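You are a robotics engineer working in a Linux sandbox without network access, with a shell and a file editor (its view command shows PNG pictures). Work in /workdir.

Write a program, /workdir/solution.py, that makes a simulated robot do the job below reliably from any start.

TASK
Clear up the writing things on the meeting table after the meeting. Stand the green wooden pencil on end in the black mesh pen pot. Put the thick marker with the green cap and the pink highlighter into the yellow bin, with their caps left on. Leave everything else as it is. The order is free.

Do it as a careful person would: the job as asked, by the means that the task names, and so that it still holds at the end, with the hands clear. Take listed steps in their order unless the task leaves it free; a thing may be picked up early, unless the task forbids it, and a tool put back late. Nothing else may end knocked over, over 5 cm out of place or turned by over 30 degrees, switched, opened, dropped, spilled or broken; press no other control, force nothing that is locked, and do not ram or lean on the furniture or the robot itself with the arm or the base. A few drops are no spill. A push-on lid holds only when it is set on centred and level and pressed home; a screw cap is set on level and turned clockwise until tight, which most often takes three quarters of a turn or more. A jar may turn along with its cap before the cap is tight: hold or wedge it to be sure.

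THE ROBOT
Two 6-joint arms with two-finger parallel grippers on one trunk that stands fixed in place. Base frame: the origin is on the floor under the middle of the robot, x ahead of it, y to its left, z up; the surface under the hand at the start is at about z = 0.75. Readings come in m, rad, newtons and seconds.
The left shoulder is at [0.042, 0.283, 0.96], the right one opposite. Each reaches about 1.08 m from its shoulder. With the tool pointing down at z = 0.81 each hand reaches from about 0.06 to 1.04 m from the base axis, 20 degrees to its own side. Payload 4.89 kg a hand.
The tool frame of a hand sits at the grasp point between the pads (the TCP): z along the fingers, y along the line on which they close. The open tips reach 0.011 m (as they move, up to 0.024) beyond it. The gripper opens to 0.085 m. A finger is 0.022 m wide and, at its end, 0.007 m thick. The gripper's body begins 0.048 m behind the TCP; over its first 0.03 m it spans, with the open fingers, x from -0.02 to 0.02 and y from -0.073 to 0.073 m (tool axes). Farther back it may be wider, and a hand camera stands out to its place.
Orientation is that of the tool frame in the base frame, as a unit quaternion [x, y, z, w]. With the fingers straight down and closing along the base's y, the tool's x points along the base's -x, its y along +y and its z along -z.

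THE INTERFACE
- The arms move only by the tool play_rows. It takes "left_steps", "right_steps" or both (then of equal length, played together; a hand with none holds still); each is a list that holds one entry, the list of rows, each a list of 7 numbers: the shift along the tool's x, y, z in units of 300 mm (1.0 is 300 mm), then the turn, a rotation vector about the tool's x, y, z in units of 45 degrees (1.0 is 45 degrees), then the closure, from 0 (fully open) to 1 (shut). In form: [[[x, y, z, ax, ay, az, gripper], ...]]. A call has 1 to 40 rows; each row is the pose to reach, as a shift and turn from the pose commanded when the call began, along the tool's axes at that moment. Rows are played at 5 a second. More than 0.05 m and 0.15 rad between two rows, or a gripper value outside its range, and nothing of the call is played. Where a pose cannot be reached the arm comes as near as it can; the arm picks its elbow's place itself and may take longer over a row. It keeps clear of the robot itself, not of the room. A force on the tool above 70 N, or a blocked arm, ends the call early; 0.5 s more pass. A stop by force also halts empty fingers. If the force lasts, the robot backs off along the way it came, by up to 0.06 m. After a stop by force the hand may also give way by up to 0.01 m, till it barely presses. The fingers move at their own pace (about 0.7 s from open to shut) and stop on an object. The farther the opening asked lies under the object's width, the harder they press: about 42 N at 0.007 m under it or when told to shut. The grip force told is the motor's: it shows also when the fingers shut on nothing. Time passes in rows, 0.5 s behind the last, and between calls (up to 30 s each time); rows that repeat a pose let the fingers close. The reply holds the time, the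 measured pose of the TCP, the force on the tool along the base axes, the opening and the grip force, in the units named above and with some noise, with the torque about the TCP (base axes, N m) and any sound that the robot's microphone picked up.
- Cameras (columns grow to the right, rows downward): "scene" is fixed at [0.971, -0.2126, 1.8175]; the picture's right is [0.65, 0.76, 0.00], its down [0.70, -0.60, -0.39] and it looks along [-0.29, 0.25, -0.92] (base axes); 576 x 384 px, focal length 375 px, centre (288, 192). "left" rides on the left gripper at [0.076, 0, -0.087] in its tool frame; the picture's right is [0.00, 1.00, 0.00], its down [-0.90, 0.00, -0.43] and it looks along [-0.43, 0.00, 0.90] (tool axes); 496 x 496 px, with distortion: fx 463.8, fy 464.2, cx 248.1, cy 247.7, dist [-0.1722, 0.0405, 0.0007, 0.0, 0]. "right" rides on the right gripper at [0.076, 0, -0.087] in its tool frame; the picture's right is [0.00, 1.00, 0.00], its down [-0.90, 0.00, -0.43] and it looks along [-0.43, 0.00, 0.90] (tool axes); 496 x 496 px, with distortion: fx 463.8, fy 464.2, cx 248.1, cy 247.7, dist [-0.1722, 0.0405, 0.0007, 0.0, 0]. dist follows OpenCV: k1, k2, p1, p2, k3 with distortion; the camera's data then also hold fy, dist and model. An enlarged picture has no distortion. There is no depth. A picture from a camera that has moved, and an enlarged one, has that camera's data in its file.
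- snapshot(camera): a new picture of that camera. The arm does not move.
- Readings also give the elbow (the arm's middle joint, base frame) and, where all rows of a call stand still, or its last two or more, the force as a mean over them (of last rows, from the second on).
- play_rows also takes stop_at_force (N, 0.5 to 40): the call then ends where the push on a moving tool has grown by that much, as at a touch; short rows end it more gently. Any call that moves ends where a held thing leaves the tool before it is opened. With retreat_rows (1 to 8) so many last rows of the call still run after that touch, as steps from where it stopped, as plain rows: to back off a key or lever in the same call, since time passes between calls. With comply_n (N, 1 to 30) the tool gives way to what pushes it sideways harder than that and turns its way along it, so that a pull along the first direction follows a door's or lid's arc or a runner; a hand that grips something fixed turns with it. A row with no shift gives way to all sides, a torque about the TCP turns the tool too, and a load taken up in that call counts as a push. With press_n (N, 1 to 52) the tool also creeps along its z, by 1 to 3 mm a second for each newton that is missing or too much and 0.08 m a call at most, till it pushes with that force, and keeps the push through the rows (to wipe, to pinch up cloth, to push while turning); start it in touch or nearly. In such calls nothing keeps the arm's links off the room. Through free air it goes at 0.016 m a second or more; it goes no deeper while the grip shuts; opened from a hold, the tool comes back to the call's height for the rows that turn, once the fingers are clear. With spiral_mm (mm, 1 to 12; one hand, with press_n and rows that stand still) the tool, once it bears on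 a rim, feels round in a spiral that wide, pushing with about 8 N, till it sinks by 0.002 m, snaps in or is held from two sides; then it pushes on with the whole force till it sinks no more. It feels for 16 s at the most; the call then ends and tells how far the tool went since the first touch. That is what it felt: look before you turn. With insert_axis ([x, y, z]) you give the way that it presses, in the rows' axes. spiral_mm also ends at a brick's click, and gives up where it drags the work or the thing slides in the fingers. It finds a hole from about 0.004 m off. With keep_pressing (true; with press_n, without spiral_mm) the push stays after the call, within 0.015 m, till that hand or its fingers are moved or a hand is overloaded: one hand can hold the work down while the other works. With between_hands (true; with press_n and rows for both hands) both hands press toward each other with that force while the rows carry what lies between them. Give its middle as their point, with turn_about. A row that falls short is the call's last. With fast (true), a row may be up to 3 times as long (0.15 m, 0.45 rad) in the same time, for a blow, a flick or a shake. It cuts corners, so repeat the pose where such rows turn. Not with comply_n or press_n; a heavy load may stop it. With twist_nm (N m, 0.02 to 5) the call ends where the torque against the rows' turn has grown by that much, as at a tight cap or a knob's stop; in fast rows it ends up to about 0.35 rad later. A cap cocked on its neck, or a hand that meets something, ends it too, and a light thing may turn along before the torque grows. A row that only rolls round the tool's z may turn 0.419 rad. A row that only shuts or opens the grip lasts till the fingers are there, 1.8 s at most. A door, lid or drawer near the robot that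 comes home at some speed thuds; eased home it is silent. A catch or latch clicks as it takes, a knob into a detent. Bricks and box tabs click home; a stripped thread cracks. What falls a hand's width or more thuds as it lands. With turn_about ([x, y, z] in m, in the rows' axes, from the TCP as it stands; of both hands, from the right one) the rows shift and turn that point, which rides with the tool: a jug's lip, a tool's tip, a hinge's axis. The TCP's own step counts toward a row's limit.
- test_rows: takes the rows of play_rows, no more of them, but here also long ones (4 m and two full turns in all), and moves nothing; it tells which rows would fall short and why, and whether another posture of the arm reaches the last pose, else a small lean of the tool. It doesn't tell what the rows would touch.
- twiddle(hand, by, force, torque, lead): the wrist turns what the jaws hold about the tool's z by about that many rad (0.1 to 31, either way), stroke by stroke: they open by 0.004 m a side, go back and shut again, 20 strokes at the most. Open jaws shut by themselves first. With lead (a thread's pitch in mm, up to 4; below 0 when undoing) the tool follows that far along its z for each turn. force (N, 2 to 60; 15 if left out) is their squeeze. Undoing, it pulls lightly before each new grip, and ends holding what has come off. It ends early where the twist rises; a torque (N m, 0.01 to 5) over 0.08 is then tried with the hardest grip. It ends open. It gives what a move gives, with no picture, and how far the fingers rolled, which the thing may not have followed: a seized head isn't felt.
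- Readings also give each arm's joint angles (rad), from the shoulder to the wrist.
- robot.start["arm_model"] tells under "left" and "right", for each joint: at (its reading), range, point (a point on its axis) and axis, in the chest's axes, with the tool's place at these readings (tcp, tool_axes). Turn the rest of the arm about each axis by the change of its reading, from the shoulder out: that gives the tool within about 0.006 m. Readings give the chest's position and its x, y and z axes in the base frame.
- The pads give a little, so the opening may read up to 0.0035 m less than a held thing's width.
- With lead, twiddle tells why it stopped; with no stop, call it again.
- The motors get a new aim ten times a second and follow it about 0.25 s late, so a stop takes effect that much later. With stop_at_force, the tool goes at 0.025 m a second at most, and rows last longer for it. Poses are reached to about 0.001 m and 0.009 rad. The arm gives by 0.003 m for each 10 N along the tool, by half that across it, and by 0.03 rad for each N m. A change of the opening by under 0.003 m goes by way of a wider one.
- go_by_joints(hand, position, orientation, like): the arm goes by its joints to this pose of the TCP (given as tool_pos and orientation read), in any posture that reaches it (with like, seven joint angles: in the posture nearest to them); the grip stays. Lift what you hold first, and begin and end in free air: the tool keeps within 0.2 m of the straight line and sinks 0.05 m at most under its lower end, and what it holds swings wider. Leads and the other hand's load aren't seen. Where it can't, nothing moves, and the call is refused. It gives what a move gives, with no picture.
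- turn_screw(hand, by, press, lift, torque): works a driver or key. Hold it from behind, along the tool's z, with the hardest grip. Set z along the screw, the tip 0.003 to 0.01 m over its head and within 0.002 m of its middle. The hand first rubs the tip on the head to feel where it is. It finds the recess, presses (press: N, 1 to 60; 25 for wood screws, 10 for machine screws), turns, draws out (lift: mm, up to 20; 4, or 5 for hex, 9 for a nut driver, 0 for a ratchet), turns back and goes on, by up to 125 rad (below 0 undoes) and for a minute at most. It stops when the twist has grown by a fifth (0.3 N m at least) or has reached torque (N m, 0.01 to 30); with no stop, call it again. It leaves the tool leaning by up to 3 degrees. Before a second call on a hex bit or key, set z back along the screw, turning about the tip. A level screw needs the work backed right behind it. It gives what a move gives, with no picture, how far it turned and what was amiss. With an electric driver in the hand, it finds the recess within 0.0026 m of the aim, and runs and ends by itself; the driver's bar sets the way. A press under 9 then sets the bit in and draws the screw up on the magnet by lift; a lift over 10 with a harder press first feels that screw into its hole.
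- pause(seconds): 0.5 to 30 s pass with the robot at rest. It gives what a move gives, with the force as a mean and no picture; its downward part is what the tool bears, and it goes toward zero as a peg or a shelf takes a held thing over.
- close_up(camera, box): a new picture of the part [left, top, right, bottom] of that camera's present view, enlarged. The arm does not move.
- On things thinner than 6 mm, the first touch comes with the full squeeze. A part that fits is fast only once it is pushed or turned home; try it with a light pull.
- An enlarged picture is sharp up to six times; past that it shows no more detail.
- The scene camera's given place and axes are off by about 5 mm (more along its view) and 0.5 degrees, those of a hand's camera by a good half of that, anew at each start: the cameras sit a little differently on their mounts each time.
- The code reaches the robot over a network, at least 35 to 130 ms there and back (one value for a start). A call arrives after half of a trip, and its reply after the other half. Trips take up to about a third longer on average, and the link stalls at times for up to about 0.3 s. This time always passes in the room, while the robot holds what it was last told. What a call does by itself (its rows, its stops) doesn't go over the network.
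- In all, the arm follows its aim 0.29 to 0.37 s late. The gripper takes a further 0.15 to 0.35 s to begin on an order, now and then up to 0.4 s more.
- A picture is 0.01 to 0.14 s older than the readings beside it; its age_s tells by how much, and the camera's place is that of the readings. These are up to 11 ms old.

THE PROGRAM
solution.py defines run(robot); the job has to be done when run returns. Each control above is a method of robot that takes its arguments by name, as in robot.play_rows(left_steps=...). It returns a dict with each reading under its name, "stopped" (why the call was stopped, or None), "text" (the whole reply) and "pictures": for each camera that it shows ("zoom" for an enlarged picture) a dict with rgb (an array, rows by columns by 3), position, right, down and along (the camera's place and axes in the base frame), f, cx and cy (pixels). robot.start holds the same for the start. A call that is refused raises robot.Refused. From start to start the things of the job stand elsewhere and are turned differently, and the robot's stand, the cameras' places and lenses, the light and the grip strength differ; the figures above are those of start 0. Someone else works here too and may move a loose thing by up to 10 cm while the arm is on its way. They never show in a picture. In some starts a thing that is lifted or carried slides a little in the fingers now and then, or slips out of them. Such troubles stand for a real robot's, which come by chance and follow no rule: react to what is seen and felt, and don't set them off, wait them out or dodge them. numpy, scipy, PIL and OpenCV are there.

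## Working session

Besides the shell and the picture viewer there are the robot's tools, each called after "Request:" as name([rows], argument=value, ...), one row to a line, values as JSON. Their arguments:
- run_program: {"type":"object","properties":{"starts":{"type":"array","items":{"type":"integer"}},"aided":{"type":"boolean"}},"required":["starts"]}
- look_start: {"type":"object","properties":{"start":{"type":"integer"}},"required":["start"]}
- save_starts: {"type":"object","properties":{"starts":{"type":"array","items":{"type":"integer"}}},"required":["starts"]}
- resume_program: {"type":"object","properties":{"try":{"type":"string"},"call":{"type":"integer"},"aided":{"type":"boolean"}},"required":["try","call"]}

Start 0 reads:
t: 0.0
left_tool_pos: [0.5138, 0.2243, 1.1691]
left_orientation: [0.0, 1.0, 0.0, 0.0]
left_force: [0.1, -0.1, 0.2]
left_wrist_torque: [-0.04, -0.04, -0.02]
left_opening: 0.0851
left_grip_force: 0.0
left_joint angles: [0.133, -0.037, 0.0, 1.539, 1.503, 1.571, 0.133]
left_elbow: [0.0451, 0.4135, 1.3861]
right_tool_pos: [0.5338, -0.171, 1.1725]
right_orientation: [0.0, 1.0, 0.0, 0.0]
right_force: [0.0, -0.1, -0.4]
right_wrist_torque: [-0.01, 0.02, 0.02]
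right_opening: 0.0848
right_grip_force: 0.0
right_joint angles: [0.23, 0.065, 0.0, 1.428, 1.492, 1.571, 0.23]
right_elbow: [0.0842, -0.4052, 1.3827]
chest position: [-0.0001, 0.0001, 0.9597]
chest axes: [[1.0, 0.0, 0.0], [0.0, 1.0, 0.0], [0.0, 0.0, 1.0]]
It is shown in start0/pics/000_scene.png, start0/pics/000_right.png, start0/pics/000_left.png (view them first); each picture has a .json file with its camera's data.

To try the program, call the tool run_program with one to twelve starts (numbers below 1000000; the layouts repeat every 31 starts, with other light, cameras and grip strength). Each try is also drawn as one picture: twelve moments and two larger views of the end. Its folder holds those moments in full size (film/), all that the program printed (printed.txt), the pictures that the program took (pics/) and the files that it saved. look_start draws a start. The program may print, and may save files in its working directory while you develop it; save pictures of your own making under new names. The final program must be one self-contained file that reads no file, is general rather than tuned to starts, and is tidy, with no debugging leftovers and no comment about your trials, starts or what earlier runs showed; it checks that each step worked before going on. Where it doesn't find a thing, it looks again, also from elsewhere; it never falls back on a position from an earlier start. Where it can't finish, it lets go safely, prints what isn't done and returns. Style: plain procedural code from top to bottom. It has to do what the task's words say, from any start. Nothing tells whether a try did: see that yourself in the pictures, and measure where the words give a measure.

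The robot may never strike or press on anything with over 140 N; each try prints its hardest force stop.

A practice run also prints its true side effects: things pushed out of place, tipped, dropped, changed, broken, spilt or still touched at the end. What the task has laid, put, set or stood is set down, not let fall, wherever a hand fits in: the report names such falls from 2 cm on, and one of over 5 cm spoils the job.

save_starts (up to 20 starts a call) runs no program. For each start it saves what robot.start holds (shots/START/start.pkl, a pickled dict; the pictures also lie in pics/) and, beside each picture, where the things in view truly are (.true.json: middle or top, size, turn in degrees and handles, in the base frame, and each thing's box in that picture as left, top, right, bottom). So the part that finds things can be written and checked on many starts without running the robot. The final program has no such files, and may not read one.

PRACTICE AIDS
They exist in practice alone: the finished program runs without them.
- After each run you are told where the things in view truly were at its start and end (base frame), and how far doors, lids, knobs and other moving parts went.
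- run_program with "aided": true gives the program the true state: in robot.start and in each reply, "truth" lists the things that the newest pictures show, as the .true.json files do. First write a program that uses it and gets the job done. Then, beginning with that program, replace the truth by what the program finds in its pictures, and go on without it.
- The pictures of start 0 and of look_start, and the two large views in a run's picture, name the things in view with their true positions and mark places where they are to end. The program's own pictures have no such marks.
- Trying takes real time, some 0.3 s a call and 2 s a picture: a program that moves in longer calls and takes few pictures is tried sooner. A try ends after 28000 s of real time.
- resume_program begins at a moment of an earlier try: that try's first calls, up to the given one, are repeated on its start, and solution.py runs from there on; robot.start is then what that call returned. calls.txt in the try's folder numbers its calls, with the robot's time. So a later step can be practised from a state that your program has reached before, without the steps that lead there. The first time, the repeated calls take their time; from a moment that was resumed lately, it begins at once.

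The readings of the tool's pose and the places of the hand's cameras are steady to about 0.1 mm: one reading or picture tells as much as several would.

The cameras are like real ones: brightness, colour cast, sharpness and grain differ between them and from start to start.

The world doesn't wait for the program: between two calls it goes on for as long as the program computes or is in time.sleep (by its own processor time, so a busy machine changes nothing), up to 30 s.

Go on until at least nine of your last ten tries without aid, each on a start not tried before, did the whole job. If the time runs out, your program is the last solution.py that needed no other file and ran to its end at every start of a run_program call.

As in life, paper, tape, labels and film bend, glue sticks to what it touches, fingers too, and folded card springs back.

```bash
cd /workdir; ls -laR . | head -50; cat start0/pics/*.json; nproc; free -g; python3 -V; pip list 2>/dev/null
```

```text
.:
total 16
drwxr-xr-x  4 agent agent 4096 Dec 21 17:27 .
drwxr-xr-x 22 root  root  4096 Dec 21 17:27 ..
drwxr-xr-x  2 agent agent 4096 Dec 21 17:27 pics
drwxr-xr-x  3 agent agent 4096 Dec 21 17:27 start0

./pics:
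total 8
drwxr-xr-x 2 agent agent 4096 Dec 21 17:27 .
drwxr-xr-x 4 agent agent 4096 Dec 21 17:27 ..

./start0:
total 12
drwxr-xr-x 3 agent agent 4096 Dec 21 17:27 .
drwxr-xr-x 4 agent agent 4096 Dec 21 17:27 ..
drwxr-xr-x 2 agent agent 4096 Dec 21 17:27 pics

./start0/pics:
total 804
drwxr-xr-x 2 agent agent   4096 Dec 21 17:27 .
drwxr-xr-x 3 agent agent   4096 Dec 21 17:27 ..
-rw-r--r-- 1 agent agent    272 Jan  1  1970 000_left.json
-rw-r--r-- 1 agent agent 257757 Jan  1  1970 000_left.png
-rw-r--r-- 1 agent agent    270 Jan  1  1970 000_right.json
-rw-r--r-- 1 agent agent 258765 Jan  1  1970 000_right.png
-rw-r--r-- 1 agent agent    197 Jan  1  1970 000_scene.json
-rw-r--r-- 1 agent agent 278853 Jan  1  1970 000_scene.png
{"position": [0.4361, 0.2234, 1.2548], "right": [0.0004, 1.0, -0.0001], "down": [0.9026, -0.0002, 0.4305], "along": [0.4305, -0.0002, -0.9026], "f": 463.8, "cx": 248.1, "cy": 247.7, "fy": 464.2, "dist": [-0.1722, 0.0405, 0.0007, 0.0, 0], "model": "radial", "age_s": 0.036}{"position": [0.457, -0.1709, 1.2594], "right": [0.0002, 1.0, 0.0005], "down": [0.9025, -0.0004, 0.4307], "along": [0.4307, 0.0004, -0.9025], "f": 463.8, "cx": 248.1, "cy": 247.7, "fy": 464.2, "dist": [-0.1722, 0.0405, 0.0007, 0.0, 0], "model": "radial", "age_s": 0.041}{"position": [0.971, -0.2126, 1.8175], "right": [0.6512, 0.7589, 0.0], "down": [0.6994, -0.6001, -0.3883], "along": [-0.2946, 0.2528, -0.9215], "f": 375.0, "cx": 288.0, "cy": 192.0, "age_s": 0.061}2
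               total        used        free      shared  buff/cache   available
Mem:               3           0           3           0           0           3
Swap:              0           0           0
Python 3.13.15
```

View /workdir/start0/pics/000_scene.png

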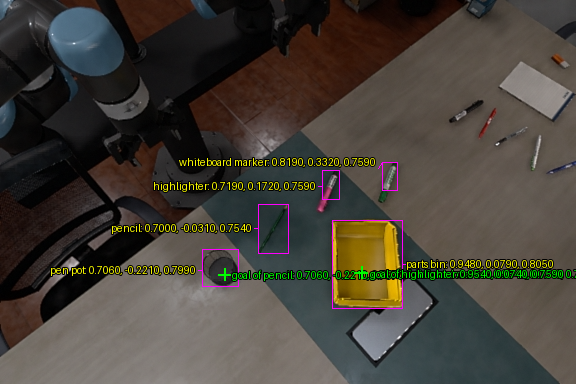

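View /workdir/start0/pics/000_right.png

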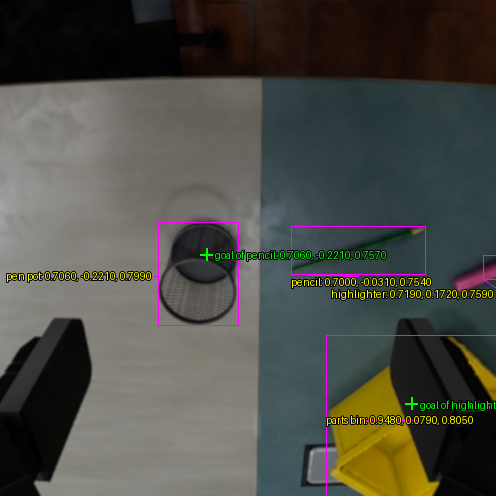

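View /workdir/start0/pics/000_left.png

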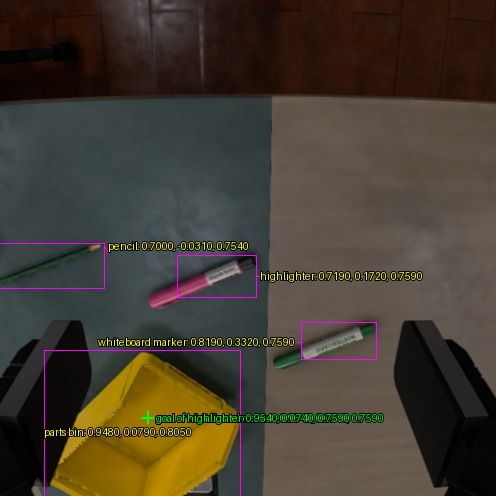

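Request:
save_starts(starts=[0,1,2,3,4,5,6,7,8,9,10,11,12,13,14,15,16,17,18,19])

```text
shots/0: start.pkl, pics/000_scene.true.json, pics/000_right.true.json, pics/000_left.true.json
shots/1: start.pkl, pics/000_scene.true.json, pics/000_right.true.json, pics/000_left.true.json
shots/2: start.pkl, pics/000_scene.true.json, pics/000_right.true.json, pics/000_left.true.json
shots/3: start.pkl, pics/000_scene.true.json, pics/000_right.true.json, pics/000_left.true.json
shots/4: start.pkl, pics/000_scene.true.json, pics/000_right.true.json, pics/000_left.true.json
shots/5: start.pkl, pics/000_scene.true.json, pics/000_right.true.json, pics/000_left.true.json
shots/6: start.pkl, pics/000_scene.true.json, pics/000_right.true.json, pics/000_left.true.json
shots/7: start.pkl, pics/000_scene.true.json, pics/000_right.true.json, pics/000_left.true.json
shots/8: start.pkl, pics/000_scene.true.json, pics/000_right.true.json, pics/000_left.true.json
shots/9: start.pkl, pics/000_scene.true.json, pics/000_right.true.json, pics/000_left.true.json
shots/10: start.pkl, pics/000_scene.true.json, pics/000_right.true.json, pics/000_left.true.json
shots/11: start.pkl, pics/000_scene.true.json, pics/000_right.true.json, pics/000_left.true.json
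shots/12: start.pkl, pics/000_scene.true.json, pics/000_right.true.json, pics/000_left.true.json
shots/13: start.pkl, pics/000_scene.true.json, pics/000_right.true.json, pics/000_left.true.json
shots/14: start.pkl, pics/000_scene.true.json, pics/000_right.true.json, pics/000_left.true.json
shots/15: start.pkl, pics/000_scene.true.json, pics/000_right.true.json, pics/000_left.true.json
shots/16: start.pkl, pics/000_scene.true.json, pics/000_right.true.json, pics/000_left.true.json
shots/17: start.pkl, pics/000_scene.true.json, pics/000_right.true.json, pics/000_left.true.json
shots/18: start.pkl, pics/000_scene.true.json, pics/000_right.true.json, pics/000_left.true.json
shots/19: start.pkl, pics/000_scene.true.json, pics/000_right.true.json, pics/000_left.true.json
```

```bash
cd /workdir; ls shots/0 shots/0/pics; cat shots/0/pics/000_scene.true.json; echo; python3 -c "
import pickle
d=pickle.load(open('shots/0/start.pkl','rb'))
for k,v in d.items():
    if k=='pictures':
        for c,p in v.items(): print(c,{a:(b if a!='rgb' else b.shape) for a,b in p.items()})
    else: print(k,':',v)
"; python3 -c "
import cv2,scipy,numpy,PIL;print(cv2.__version__,scipy.__version__,numpy.__version__,PIL.__version__)"; python3 -c "import matplotlib; print(matplotlib.__version__)"; python3 -c "import sklearn"; python3 -c "import torch"
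```

```text
shots/0:
pics
start.pkl

shots/0/pics:
000_left.json
000_left.png
000_left.true.json
000_right.json
000_right.png
000_right.true.json
000_scene.json
000_scene.png
000_scene.true.json
{"time_s": 0.0, "things": [{"name": "whiteboard marker", "centre": [0.819, 0.332, 0.759], "size": [0.017, 0.017, 0.136], "yaw": -70.0, "tilt": 90, "foot_top_z": [0.75, 0.767], "box": [382, 162, 397, 190]}, {"name": "parts bin", "centre": [0.948, 0.079, 0.805], "size": [0.238, 0.162, 0.11], "yaw": 138.0, "tilt": 0, "foot_top_z": [0.75, 0.86], "box": [332, 220, 402, 308]}, {"name": "pencil", "centre": [0.7, -0.031, 0.754], "size": [0.007, 0.008, 0.172], "yaw": -70.0, "tilt": 90, "foot_top_z": [0.75, 0.757], "box": [258, 204, 288, 253]}, {"name": "pen pot", "centre": [0.706, -0.221, 0.799], "size": [0.08, 0.08, 0.098], "yaw": 44.0, "tilt": 0, "foot_top_z": [0.75, 0.848], "box": [202, 249, 238, 286]}, {"name": "highlighter", "centre": [0.719, 0.172, 0.759], "size": [0.017, 0.017, 0.136], "yaw": -70.0, "tilt": 90, "foot_top_z": [0.75, 0.767], "box": [322, 170, 339, 199]}]}
stopped : None
text : t: 0.0
left_tool_pos: [0.5138, 0.2243, 1.1691]
left_orientation: [0.0, 1.0, 0.0, 0.0]
left_force: [0.1, -0.1, 0.2]
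left_wrist_torque: [-0.04, -0.04, -0.02]
left_opening: 0.0851
left_grip_force: 0.0
left_joint angles: [0.133, -0.037, 0.0, 1.539, 1.503, 1.571, 0.133]
left_elbow: [0.0451, 0.4135, 1.3861]
right_tool_pos: [0.5338, -0.171, 1.1725]
right_orientation: [0.0, 1.0, 0.0, 0.0]
right_force: [0.0, -0.1, -0.4]
right_wrist_torque: [-0.01, 0.02, 0.02]
right_opening: 0.0848
right_grip_force: 0.0
right_joint angles: [0.23, 0.065, 0.0, 1.428, 1.492, 1.571, 0.23]
right_elbow: [0.0842, -0.4052, 1.3827]
chest position: [-0.0001, 0.0001, 0.9597]
chest axes: [[1.0, 0.0, 0.0], [0.0, 1.0, 0.0], [0.0, 0.0, 1.0]]
t : 0.0
left_tool_pos : [0.5138, 0.2243, 1.1691]
left_orientation : [0.0, 1.0, 0.0, 0.0]
left_force : [0.1, -0.1, 0.2]
left_wrist_torque : [-0.04, -0.04, -0.02]
left_opening : 0.0851
left_grip_force : 0.0
left_joint angles : [0.133, -0.037, 0.0, 1.539, 1.503, 1.571, 0.133]
left_elbow : [0.0451, 0.4135, 1.3861]
right_tool_pos : [0.5338, -0.171, 1.1725]
right_orientation : [0.0, 1.0, 0.0, 0.0]
right_force : [0.0, -0.1, -0.4]
right_wrist_torque : [-0.01, 0.02, 0.02]
right_opening : 0.0848
right_grip_force : 0.0
right_joint angles : [0.23, 0.065, 0.0, 1.428, 1.492, 1.571, 0.23]
right_elbow : [0.0842, -0.4052, 1.3827]
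chest position : [-0.0001, 0.0001, 0.9597]
chest axes : [[1.0, 0.0, 0.0], [0.0, 1.0, 0.0], [0.0, 0.0, 1.0]]
scene {'position': array([ 0.971 , -0.2126,  1.8175]), 'right': array([0.6512, 0.7589, 0.    ]), 'down': array([ 0.6994, -0.6001, -0.3883]), 'along': array([-0.2946,  0.2528, -0.9215]), 'f': 375.0, 'cx': 288.0, 'cy': 192.0, 'age_s': 0.061, 'rgb': (384, 576, 3)}
right {'position': array([ 0.457 , -0.1709,  1.2594]), 'right': array([2.e-04, 1.e+00, 5.e-04]), 'down': array([ 9.025e-01, -4.000e-04,  4.307e-01]), 'along': array([ 4.307e-01,  4.000e-04, -9.025e-01]), 'f': 463.8, 'cx': 248.1, 'cy': 247.7, 'fy': 464.2, 'dist': array([-0.1722,  0.0405,  0.0007,  0.    ,  0.    ]), 'model': 'radial', 'age_s': 0.041, 'rgb': (496, 496, 3)}
left {'position': array([0.4361, 0.2234, 1.2548]), 'right': array([ 4.e-04,  1.e+00, -1.e-04]), 'down': array([ 9.026e-01, -2.000e-04,  4.305e-01]), 'along': array([ 4.305e-01, -2.000e-04, -9.026e-01]), 'f': 463.8, 'cx': 248.1, 'cy': 247.7, 'fy': 464.2, 'dist': array([-0.1722,  0.0405,  0.0007,  0.    ,  0.    ]), 'model': 'radial', 'age_s': 0.036, 'rgb': (496, 496, 3)}
arm_model : {'left': {'at': [0.13282, -0.0363, 0.0, 1.53973, 1.50343, 1.5708, 0.13282], 'range': [[-2.96706, 2.96706], [-1.65806, 1.95477], [0.0, 0.0], [0.03491, 2.86234], [-1.15192, 4.76475], [-2.96706, 2.96706], [-3.05433, 3.05433]], 'point': [[0.06, 0.42, 0.0], [0.0417, 0.2832, 0.0], [0.0417, 0.2832, 0.0], [0.0438, 0.4151, 0.4247], [0.4315, 0.3633, 0.4511], [0.4146, 0.2375, 0.4511], [0.5138, 0.2242, 0.3511]], 'axis': [[0.0, 0.0, -1.0], [0.1324, 0.9912, 0.0], [0.0, 0.0, 0.0], [0.1324, 0.9912, 0.0], [-0.1324, -0.9912, 0.0], [0.9912, -0.1324, 0.0], [0.0, 0.0001, 1.0]], 'slides': [False, False, False, False, False, False, False], 'tcp': [0.5138, 0.2242, 0.2091], 'tool_axes': [[-1.0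, 0.0, 0.0], [0.0, 1.0, -0.0001], [0.0, -0.0001, -1.0]]}, 'right': {'at': [0.23073, 0.0644, 0.0, 1.42855, 1.49295, 1.57062, 0.23073], 'range': [[-2.96706, 2.96706], [-1.65806, 1.95477], [0.0, 0.0], [0.03491, 2.86234], [-1.15192, 4.76475], [-2.96706, 2.96706], [-3.05433, 3.05433]], 'point': [[0.06, -0.42, 0.0], [0.0284, -0.2857, 0.0], [0.0284, -0.2857, 0.0], [0.085, -0.4069, 0.4241], [0.4655, -0.3175, 0.4546], [0.4365, -0.1939, 0.4546], [0.5338, -0.171, 0.3546]], 'axis': [[0.0, 0.0, 1.0], [-0.2287, 0.9735, 0.0], [0.0, 0.0, 0.0], [-0.2287, 0.9735, 0.0], [0.2287, -0.9735, 0.0], [-0.9735, -0.2287, 0.0], [0.0, 0.0002, -1.0]], 'slides': [False, False, False, False, False, False, False], 'tcp': [0.5338, -0.171, 0.2125], 'tool_axes': [[-1.0, 0.0, 0.0], [0.0, 1.0, 0.0002], [0.0, 0.0002, -1.0]]}}
4.12.0 1.16.1 2.3.5 12.3.0Traceback (most recent call last):
  File "<string>", line 1, in <module>
    import matplotlib; print(matplotlib.__version__)
    ^^^^^^^^^^^^^^^^^
ModuleNotFoundError: No module named 'matplotlib'
Traceback (most recent call last):
  File "<string>", line 1, in <module>
    import sklearn
ModuleNotFoundError: No module named 'sklearn'
Traceback (most recent call last):
  File "<string>", line 1, in <module>
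    import torch
ModuleNotFoundError: No module named 'torch'
```

```bash
cd /workdir; mkdir -p dev; cat > dev/mont.py <<'E'
import cv2,numpy as np,sys
def mont(ims,cols,out,scale=1,labels=None):
    h=max(i.shape[0] for i in ims);w=max(i.shape[1] for i in ims)
    rows=(len(ims)+cols-1)//cols
    M=np.zeros((rows*h,cols*w,3),np.uint8)
    for k,i in enumerate(ims):
        i=i.copy()
        if labels: cv2.putText(i,str(labels[k]),(3,15),0,0.5,(255,255,255),1)
        M[k//cols*h:k//cols*h+i.shape[0],k%cols*w:k%cols*w+i.shape[1]]=i
    if scale!=1: M=cv2.resize(M,None,fx=scale,fy=scale,interpolation=cv2.INTER_AREA)
    cv2.imwrite(out,M)
if __name__=='__main__':
    out=sys.argv[1];cols=int(sys.argv[2]);sc=float(sys.argv[3])
    mont([cv2.imread(f) for f in sys.argv[4:]],cols,out,sc,[f.replace('pics/','')[-28:] for f in sys.argv[4:]])
E
python3 dev/mont.py dev/m1.png 3 1 shots/{0..8}/pics/000_scene.png;python3 dev/mont.py dev/m2.png 3 1 shots/{9..19}/pics/000_scene.png
```

```text
(no output)
```

View /workdir/dev/m1.png

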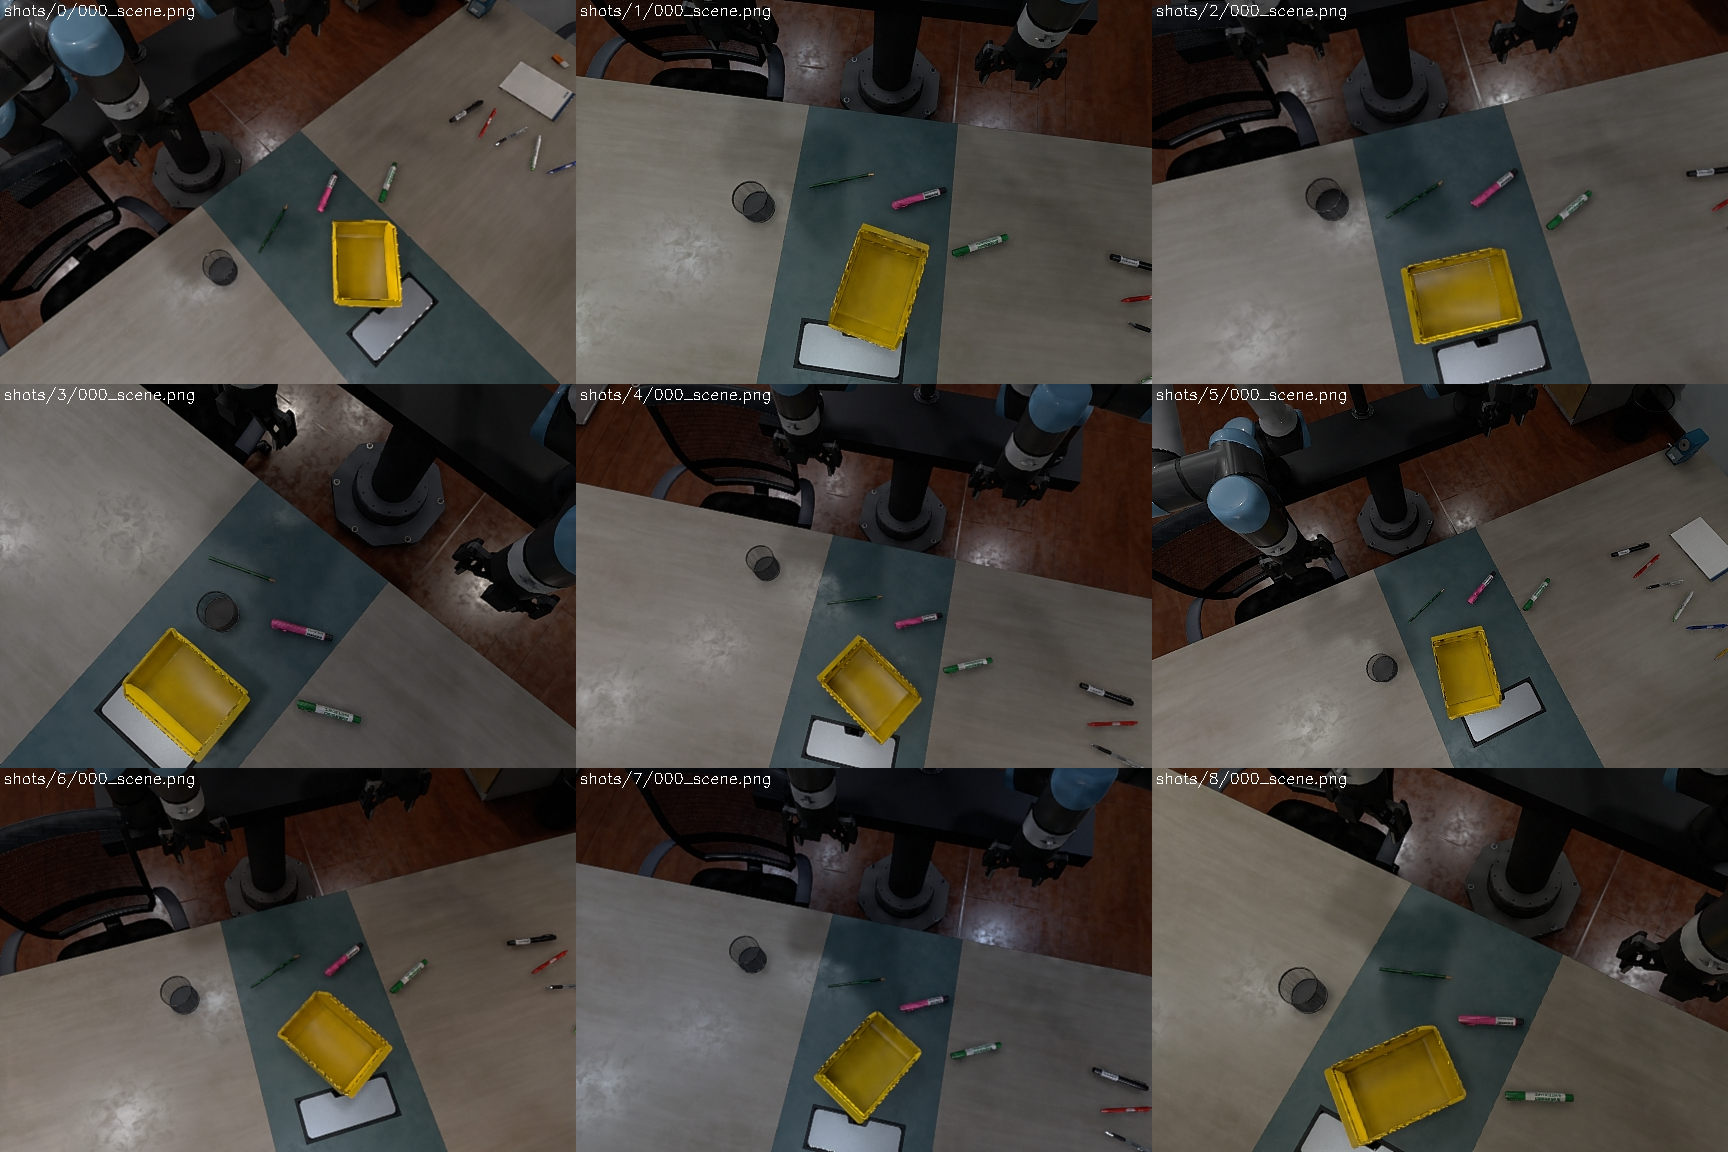

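View /workdir/dev/m2.png

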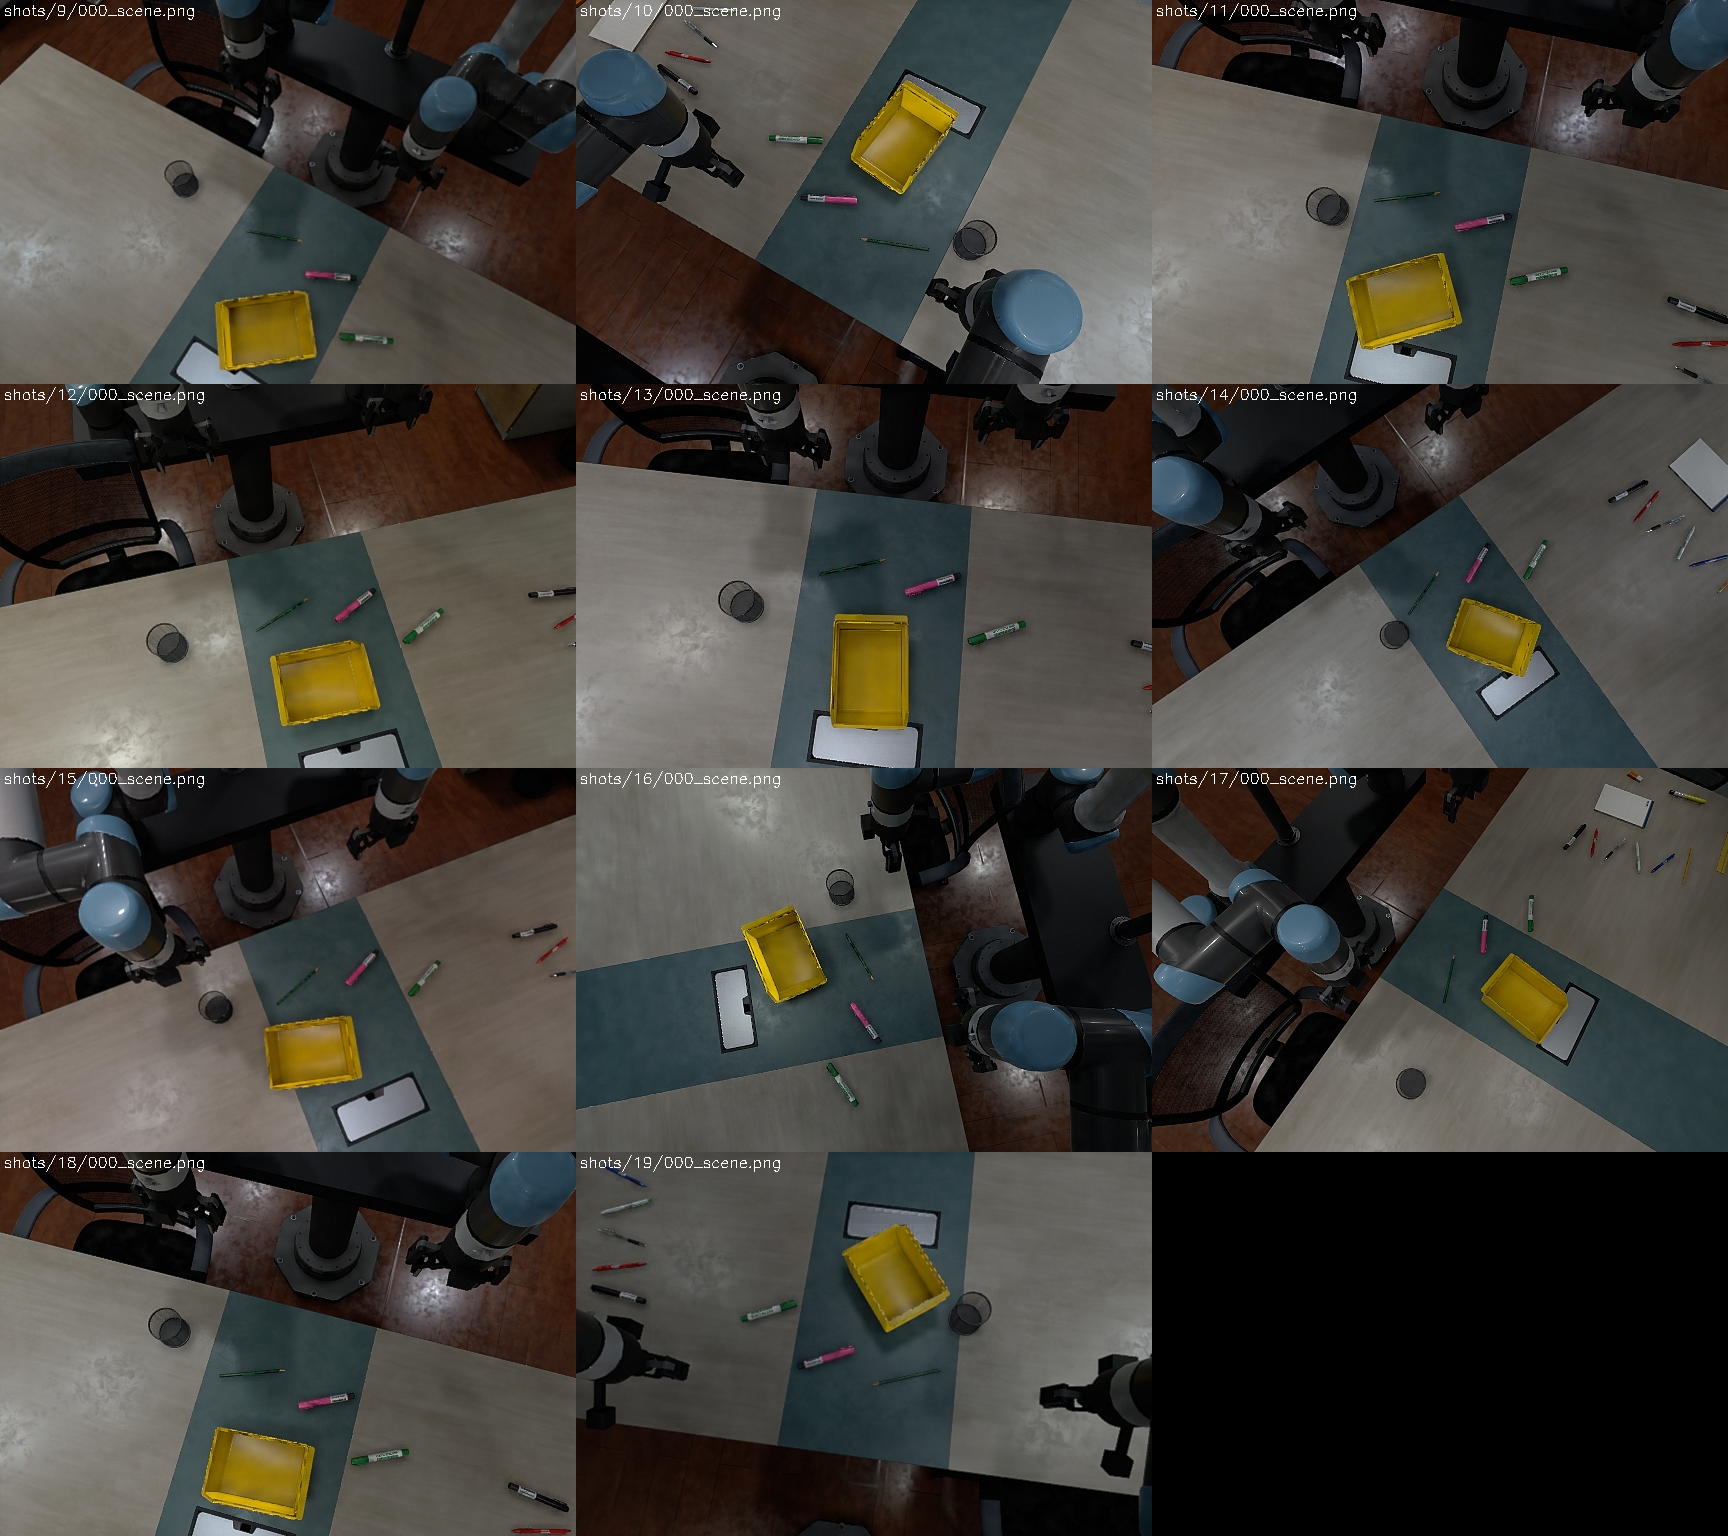

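```bash
cd /workdir; python3 -c "
import json,pickle,numpy as np
for s in range(20):
    T={}
    for c in ['scene','left','right']:
        for t in json.load(open(f'shots/{s}/pics/000_{c}.true.json'))['things']: T[t['name']]=t
    d=pickle.load(open(f'shots/{s}/start.pkl','rb'))
    print(s,' | '.join(f\"{k[:6]} {t['centre']} {t['yaw']:.0f}\" for k,t in sorted(T.items())))
    print('    ',d['left_tool_pos'],d['right_tool_pos'],d['left_orientation'],d['chest position'],round(d['pictures']['scene']['f']),d['pictures']['left']['f'], set(tuple(t['size']) for t in T.values()) if s<3 else '')
"; python3 dev/mont.py dev/m1.png 6 0.65 shots/{0..11}/pics/000_{right,left}.png
```

```text
0 highli [0.719, 0.172, 0.759] -70 | parts  [0.948, 0.079, 0.805] 138 | pen po [0.706, -0.221, 0.799] 44 | pencil [0.7, -0.031, 0.754] -70 | whiteb [0.819, 0.332, 0.759] -70
     [0.5138, 0.2243, 1.1691] [0.5338, -0.171, 1.1725] [0.0, 1.0, 0.0, 0.0] [-0.0001, 0.0001, 0.9597] 375 463.8 {(0.08, 0.08, 0.098), (0.017, 0.017, 0.136), (0.238, 0.162, 0.11), (0.007, 0.008, 0.172)}
1 highli [0.719, 0.122, 0.759] -70 | highli [0.743, 0.073, 0.759] -70 | marker [0.843, 0.233, 0.759] -70 | parts  [0.957, 0.043, 0.805] -11 | pen po [0.8, -0.279, 0.799] -8 | pencil [0.7, -0.081, 0.754] -70 | whiteb [0.819, 0.282, 0.759] -70
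     [0.5616, 0.2315, 1.0812] [0.5973, -0.2569, 1.1461] [0.0, 1.0, 0.0, 0.0] [-0.0001, -0.0003, 0.96] 421 463.8 {(0.08, 0.08, 0.098), (0.018, 0.021, 0.042), (0.238, 0.162, 0.11), (0.007, 0.008, 0.172), (0.017, 0.017, 0.136)}
2 highli [0.719, 0.172, 0.759] -70 | highli [0.743, 0.123, 0.759] -70 | marker [0.843, 0.283, 0.759] -70 | parts  [0.956, 0.018, 0.805] 88 | pen po [0.665, -0.233, 0.799] -110 | pencil [0.7, -0.031, 0.754] -70 | whiteb [0.819, 0.332, 0.759] -70
     [0.5815, 0.2267, 1.1156] [0.5307, -0.1801, 1.1724] [0.0, 1.0, 0.0, 0.0] [-0.0001, 0.0, 0.96] 449 463.8 {(0.08, 0.08, 0.098), (0.018, 0.021, 0.042), (0.238, 0.162, 0.11), (0.007, 0.008, 0.172), (0.017, 0.017, 0.136)}
3 highli [0.719, 0.122, 0.759] -70 | parts  [0.981, 0.014, 0.805] -89 | pen po [0.812, -0.047, 0.799] 75 | pencil [0.7, -0.081, 0.754] -70 | whiteb [0.819, 0.282, 0.759] -70
     [0.5108, 0.308, 1.1035] [0.545, -0.1311, 1.1395] [0.0, 1.0, 0.0, 0.0] [-0.0002, 0.0, 0.96] 452 463.8 
4 highli [0.719, 0.122, 0.759] -70 | parts  [0.95, 0.018, 0.805] 59 | pen po [0.662, -0.375, 0.799] 23 | pencil [0.7, -0.081, 0.754] -70 | whiteb [0.819, 0.282, 0.759] -70
     [0.5228, 0.2022, 1.163] [0.5167, -0.217, 1.1374] [0.0, 1.0, 0.0, 0.0] [0.0, 0.0, 0.96] 381 463.8 
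5 highli [0.769, 0.122, 0.759] -70 | parts  [1.002, -0.06, 0.805] -11 | pen po [0.888, -0.286, 0.799] 46 | pencil [0.75, -0.081, 0.754] -70 | whiteb [0.869, 0.282, 0.759] -70
     [0.4959, 0.2611, 1.1687] [0.6374, -0.3165, 1.1253] [0.0, 1.0, 0.0, 0.0] [0.0, 0.0002, 0.9599] 324 463.8 
6 highli [0.719, 0.072, 0.759] -70 | parts  [0.945, -0.047, 0.805] -148 | pen po [0.716, -0.398, 0.799] -153 | pencil [0.7, -0.131, 0.754] -70 | whiteb [0.819, 0.232, 0.759] -70
     [0.5271, 0.1906, 1.1151] [0.5076, -0.2376, 1.0876] [0.0, 1.0, 0.0, 0.0] [-0.0001, -0.0, 0.9598] 392 463.8 
7 highli [0.719, 0.122, 0.759] -70 | parts  [0.922, -0.001, 0.805] 149 | pen po [0.698, -0.398, 0.799] -45 | pencil [0.7, -0.081, 0.754] -70 | whiteb [0.819, 0.282, 0.759] -70
     [0.5201, 0.2089, 1.1555] [0.5278, -0.1881, 1.1603] [0.0, 1.0, 0.0, 0.0] [0.0001, 0.0001, 0.96] 398 463.8 
8 highli [0.719, 0.122, 0.759] -70 | highli [0.743, 0.073, 0.759] -70 | marker [0.843, 0.233, 0.759] -70 | parts  [0.937, 0.006, 0.805] 142 | pen po [0.859, -0.272, 0.799] -11 | pencil [0.7, -0.081, 0.754] -70 | whiteb [0.819, 0.282, 0.759] -70
     [0.6302, 0.3054, 1.1203] [0.5811, -0.2112, 1.0968] [0.0, 1.0, 0.0, 0.0] [0.0, -0.0001, 0.96] 468 463.8 
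9 highli [0.719, 0.172, 0.759] -70 | highli [0.743, 0.123, 0.759] -70 | parts  [0.939, 0.09, 0.805] 128 | pen po [0.701, -0.356, 0.799] 142 | pencil [0.7, -0.031, 0.754] -70 | whiteb [0.819, 0.332, 0.759] -70
     [0.5237, 0.2002, 1.0956] [0.5302, -0.1814, 1.1455] [0.0, 1.0, 0.0, 0.0] [-0.0001, -0.0, 0.96] 393 463.8 
10 highli [0.719, 0.072, 0.759] -70 | highli [0.743, 0.023, 0.759] -70 | marker [0.843, 0.183, 0.759] -70 | parts  [0.936, -0.029, 0.805] 172 | pen po [0.791, -0.293, 0.799] 32 | pencil [0.7, -0.131, 0.754] -70 | whiteb [0.819, 0.232, 0.759] -70
     [0.605, 0.2031, 1.0865] [0.6048, -0.2886, 1.085] [0.0, 1.0, 0.0, 0.0] [0.0, -0.0, 0.96] 408 463.8 
11 highli [0.719, 0.122, 0.759] -70 | parts  [0.948, -0.028, 0.805] -62 | pen po [0.777, -0.258, 0.799] -164 | pencil [0.7, -0.081, 0.754] -70 | whiteb [0.819, 0.282, 0.759] -70
     [0.5247, 0.2892, 1.0905] [0.5218, -0.2044, 1.1401] [0.0, 1.0, 0.0, 0.0] [0.0001, -0.0, 0.96] 424 463.8 
12 highli [0.769, 0.172, 0.759] -70 | parts  [0.962, 0.024, 0.805] 88 | pen po [0.774, -0.336, 0.799] 61 | pencil [0.75, -0.031, 0.754] -70 | whiteb [0.869, 0.332, 0.759] -70
     [0.4825, 0.2852, 1.0991] [0.5333, -0.1724, 1.1685] [0.0, 1.0, 0.0, 0.0] [-0.0002, 0.0, 0.9601] 405 463.8 
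13 highli [0.719, 0.122, 0.759] -70 | highli [0.743, 0.073, 0.759] -70 | parts  [0.951, -0.009, 0.805] 6 | pen po [0.831, -0.323, 0.799] -12 | pencil [0.7, -0.081, 0.754] -70 | whiteb [0.819, 0.282, 0.759] -70
     [0.5274, 0.1896, 1.0974] [0.6115, -0.1954, 1.088] [0.0, 1.0, 0.0, 0.0] [0.0001, 0.0, 0.96] 437 463.8 
14 highli [0.769, 0.172, 0.759] -70 | parts  [0.98, 0.062, 0.805] -145 | pen po [0.808, -0.174, 0.799] 79 | pencil [0.75, -0.031, 0.754] -70 | whiteb [0.869, 0.332, 0.759] -70
     [0.5023, 0.2492, 1.1472] [0.5224, -0.2035, 1.1747] [0.0, 1.0, 0.0, 0.0] [0.0002, 0.0001, 0.9601] 345 463.8 
15 highli [0.719, 0.122, 0.759] -70 | highli [0.743, 0.073, 0.759] -70 | parts  [0.893, -0.128, 0.805] -104 | pen po [0.682, -0.325, 0.799] 129 | pencil [0.7, -0.081, 0.754] -70 | whiteb [0.819, 0.282, 0.759] -70
     [0.5375, 0.1585, 1.111] [0.6439, -0.3291, 1.1272] [0.0, 1.0, 0.0, 0.0] [0.0001, -0.0001, 0.96] 366 463.8 
16 highli [0.719, 0.122, 0.759] -70 | parts  [0.912, -0.116, 0.805] 103 | pen po [0.718, -0.294, 0.799] -47 | pencil [0.7, -0.081, 0.754] -70 | whiteb [0.819, 0.282, 0.759] -70
     [0.5389, 0.1547, 1.1502] [0.604, -0.251, 1.1013] [0.0, 1.0, 0.0, 0.0] [0.0002, 0.0001, 0.9602] 353 463.8 
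17 highli [0.719, 0.072, 0.759] -70 | parts  [0.939, -0.081, 0.805] -8 | pen po [0.78, -0.471, 0.799] -27 | pencil [0.7, -0.131, 0.754] -70 | whiteb [0.819, 0.232, 0.759] -70
     [0.5341, 0.1701, 1.1504] [0.5685, -0.3473, 1.1134] [0.0, 1.0, 0.0, 0.0] [-0.0, 0.0001, 0.9601] 333 463.8 
18 highli [0.719, 0.122, 0.759] -70 | parts  [0.925, 0.0, 0.805] -86 | pen po [0.65, -0.309, 0.799] -79 | pencil [0.7, -0.081, 0.754] -70 | whiteb [0.819, 0.282, 0.759] -70
     [0.5088, 0.235, 1.1757] [0.518, -0.2139, 1.1702] [0.0, 1.0, 0.0, 0.0] [-0.0, 0.0001, 0.9599] 436 463.8 
19 highli [0.719, 0.072, 0.759] -70 | marker [0.843, 0.183, 0.759] -70 | parts  [0.933, -0.069, 0.805] 37 | pen po [0.865, -0.261, 0.799] -94 | pencil [0.7, -0.131, 0.754] -70 | whiteb [0.819, 0.232, 0.759] -70
     [0.6002, 0.2959, 1.1136] [0.6298, -0.3649, 1.1349] [0.0, 1.0, 0.0, 0.0] [0.0, 0.0001, 0.9601] 425 463.8 
```

View /workdir/dev/m1.png

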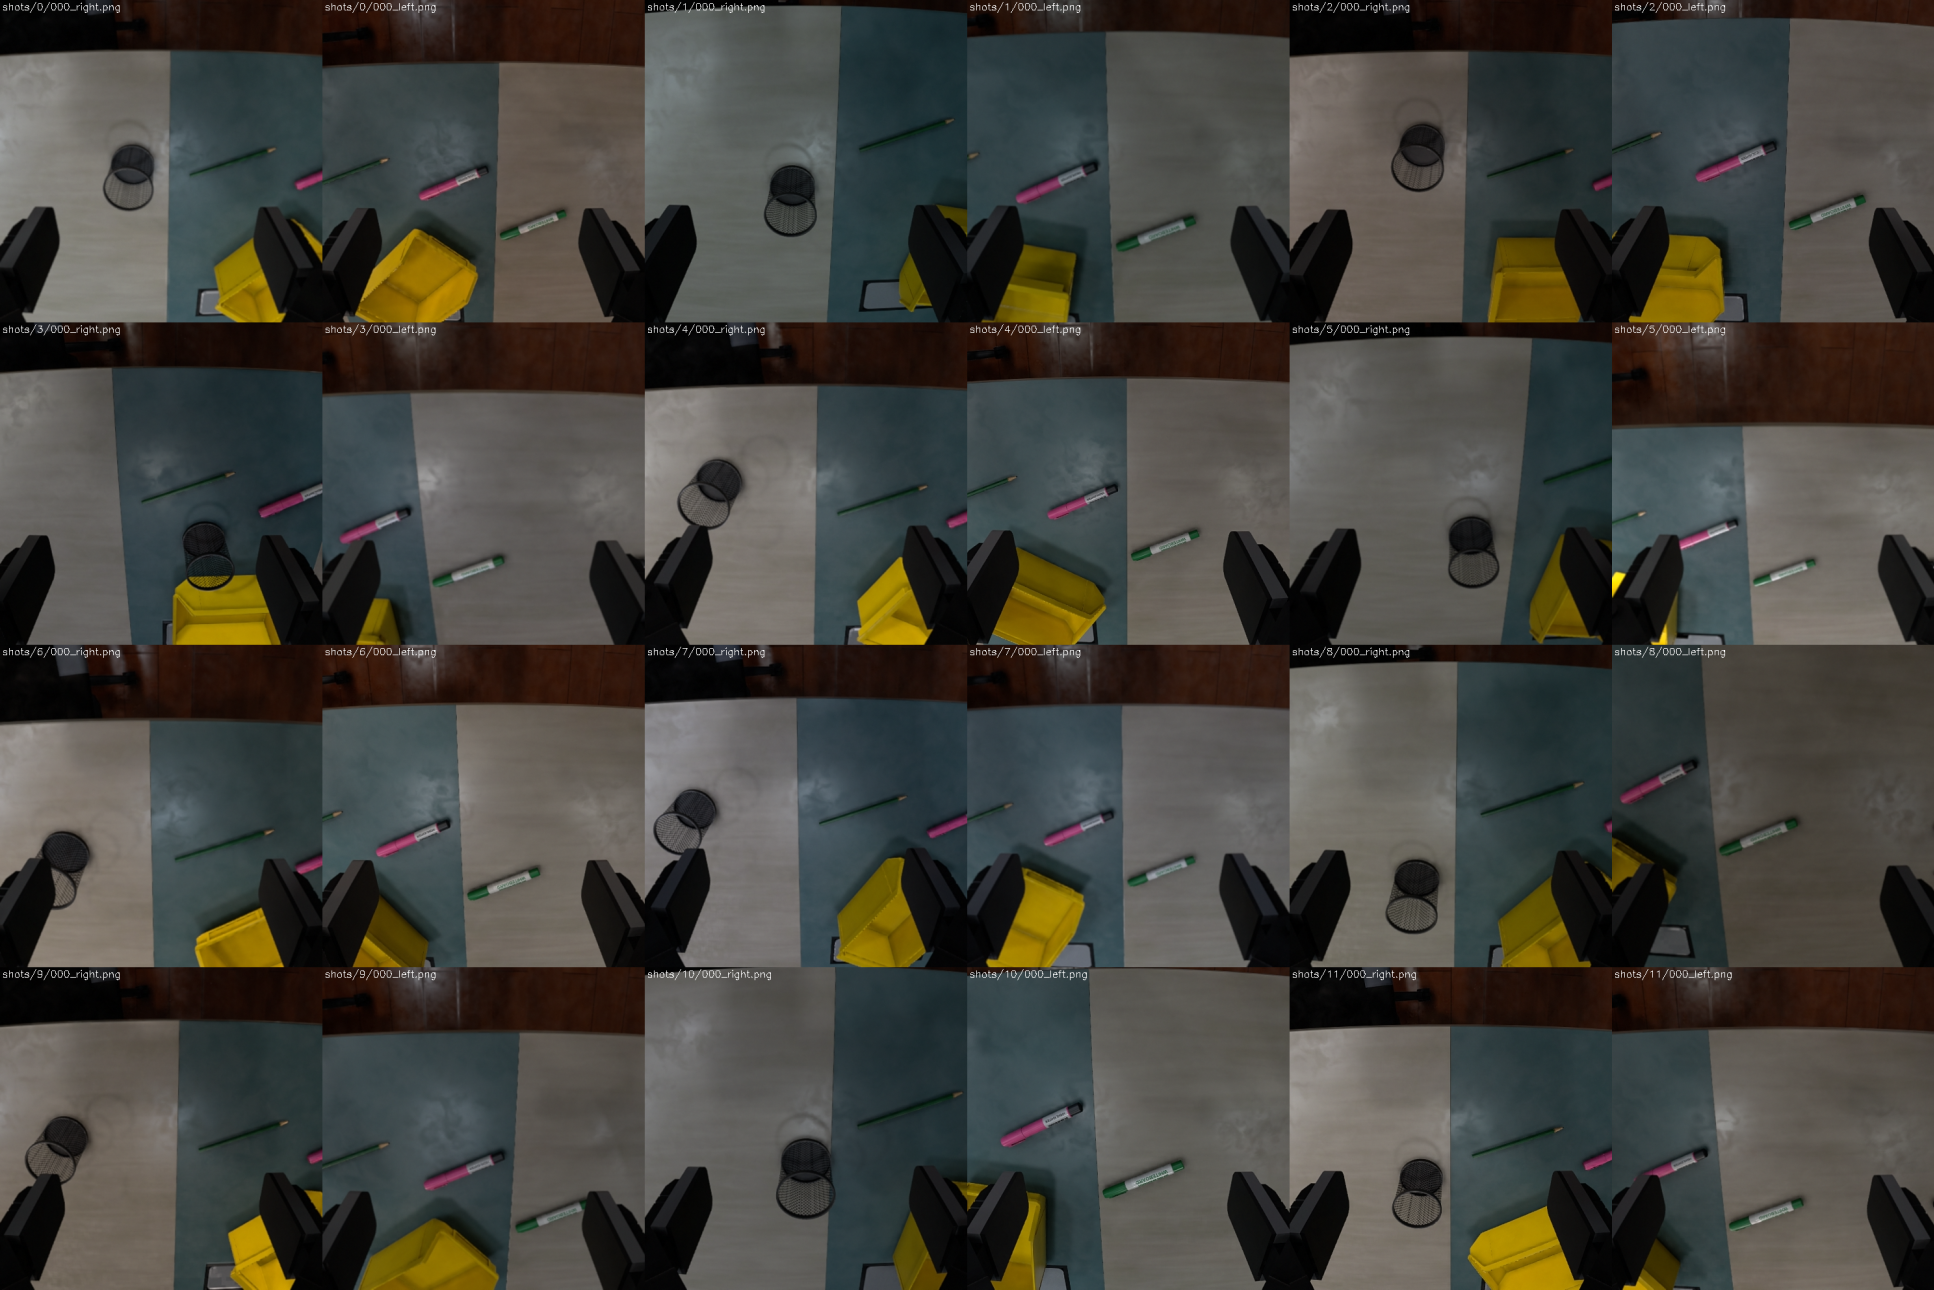

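```bash
cd /workdir; cat > dev/lib0.py <<'E'
import numpy as np, pickle
from scipy.spatial.transform import Rotation as Rot
S={}
def note(r):
    S['r']=r; return r
def pose(h):
    r=S['r']; return np.array(r[h+'_tool_pos']), Rot.from_quat(r[h+'_orientation']).as_matrix()
def frame(z,xhint):
    z=np.array(z,float); z/=np.linalg.norm(z); x=np.array(xhint,float); x-=z*(x@z); x/=np.linalg.norm(x)
    return np.c_[x,np.cross(z,x),z]
def move(robot,h,p,R,g,step=0.04,**kw):
    p0,R0=pose(h)
    d=R0.T@(np.array(p)-p0); w=Rot.from_matrix(R0.T@R).as_rotvec()
    n=int(max(1,np.ceil(np.linalg.norm(d)/step),np.ceil(np.linalg.norm(w)/0.12)))
    rows=[[*(d*k/n/0.3),*(w*k/n/(np.pi/4)),g] for k in range(1,n+1)]
    r=note(robot.play_rows(**{h+'_steps':[[[float(v) for v in x] for x in rows]]},**kw))
    p1,R1=pose(h)
    print('move',h,np.round(p,3),'err',np.round(p1-p,4),round(float(Rot.from_matrix(R1.T@R).magnitude()),3),r['stopped'],list(r.get('pictures',{})))
    return r
E
cat dev/lib0.py > solution.py; cat >> solution.py <<'E'
def run(robot):
    note(robot.start)
    pics=[]
    def snap(c,box=None):
        r=robot.snapshot(camera=c) if box is None else robot.close_up(camera=c,box=box)
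        print(c,box,{k:v['rgb'].shape for k,v in r['pictures'].items()})
        for k,v in r['pictures'].items(): pics.append((c,k,v))
        return r
    r=snap('scene',[320,210,420,315]); print(r['text']); print({k:v for k,v in r['pictures']['zoom'].items() if k!='rgb'}); print(r.keys())
    snap('scene',[190,150,410,300])
    r=move(robot,'left',[0.85,0.15,1.08],frame([0,0,-1],[-1,0.3,0]),0); print(r['text'])
    snap('left')
    move(robot,'left',[0.8,0.25,0.95],frame([0.2,-0.3,-1],[-1,1,0]),0)
    snap('left')
    move(robot,'left',[0.72,0.3,1.0],frame([0,0,-1],[-1,0,0]),0.8)
    move(robot,'right',[0.75,-0.1,0.98],frame([0.2,0.2,-1],[-1,-1,0]),0)
    snap('right')
    move(robot,'right',[0.68,-0.15,1.0],frame([0,1,-0.3],[0,0,1]),0)
    snap('right')
    move(robot,'left',[0.68,0.3,0.9],frame([0,0,-1],[-1,0,0]),0.8)
    snap('right')
    snap('left')
    move(robot,'left',[0.68,0.3,0.9],frame([0,0,-1],[0,1,0]),0.8)
    snap('right')
    r=robot.test_rows(left_steps=[[[0,1,0,0,0,0,0],[1,1,0,0,0,0,0],[1,2,0,0,0,0,0]]]); print(r)
    pickle.dump(pics,open('pics.pkl','wb'))
E
```

```text
(no output)
```

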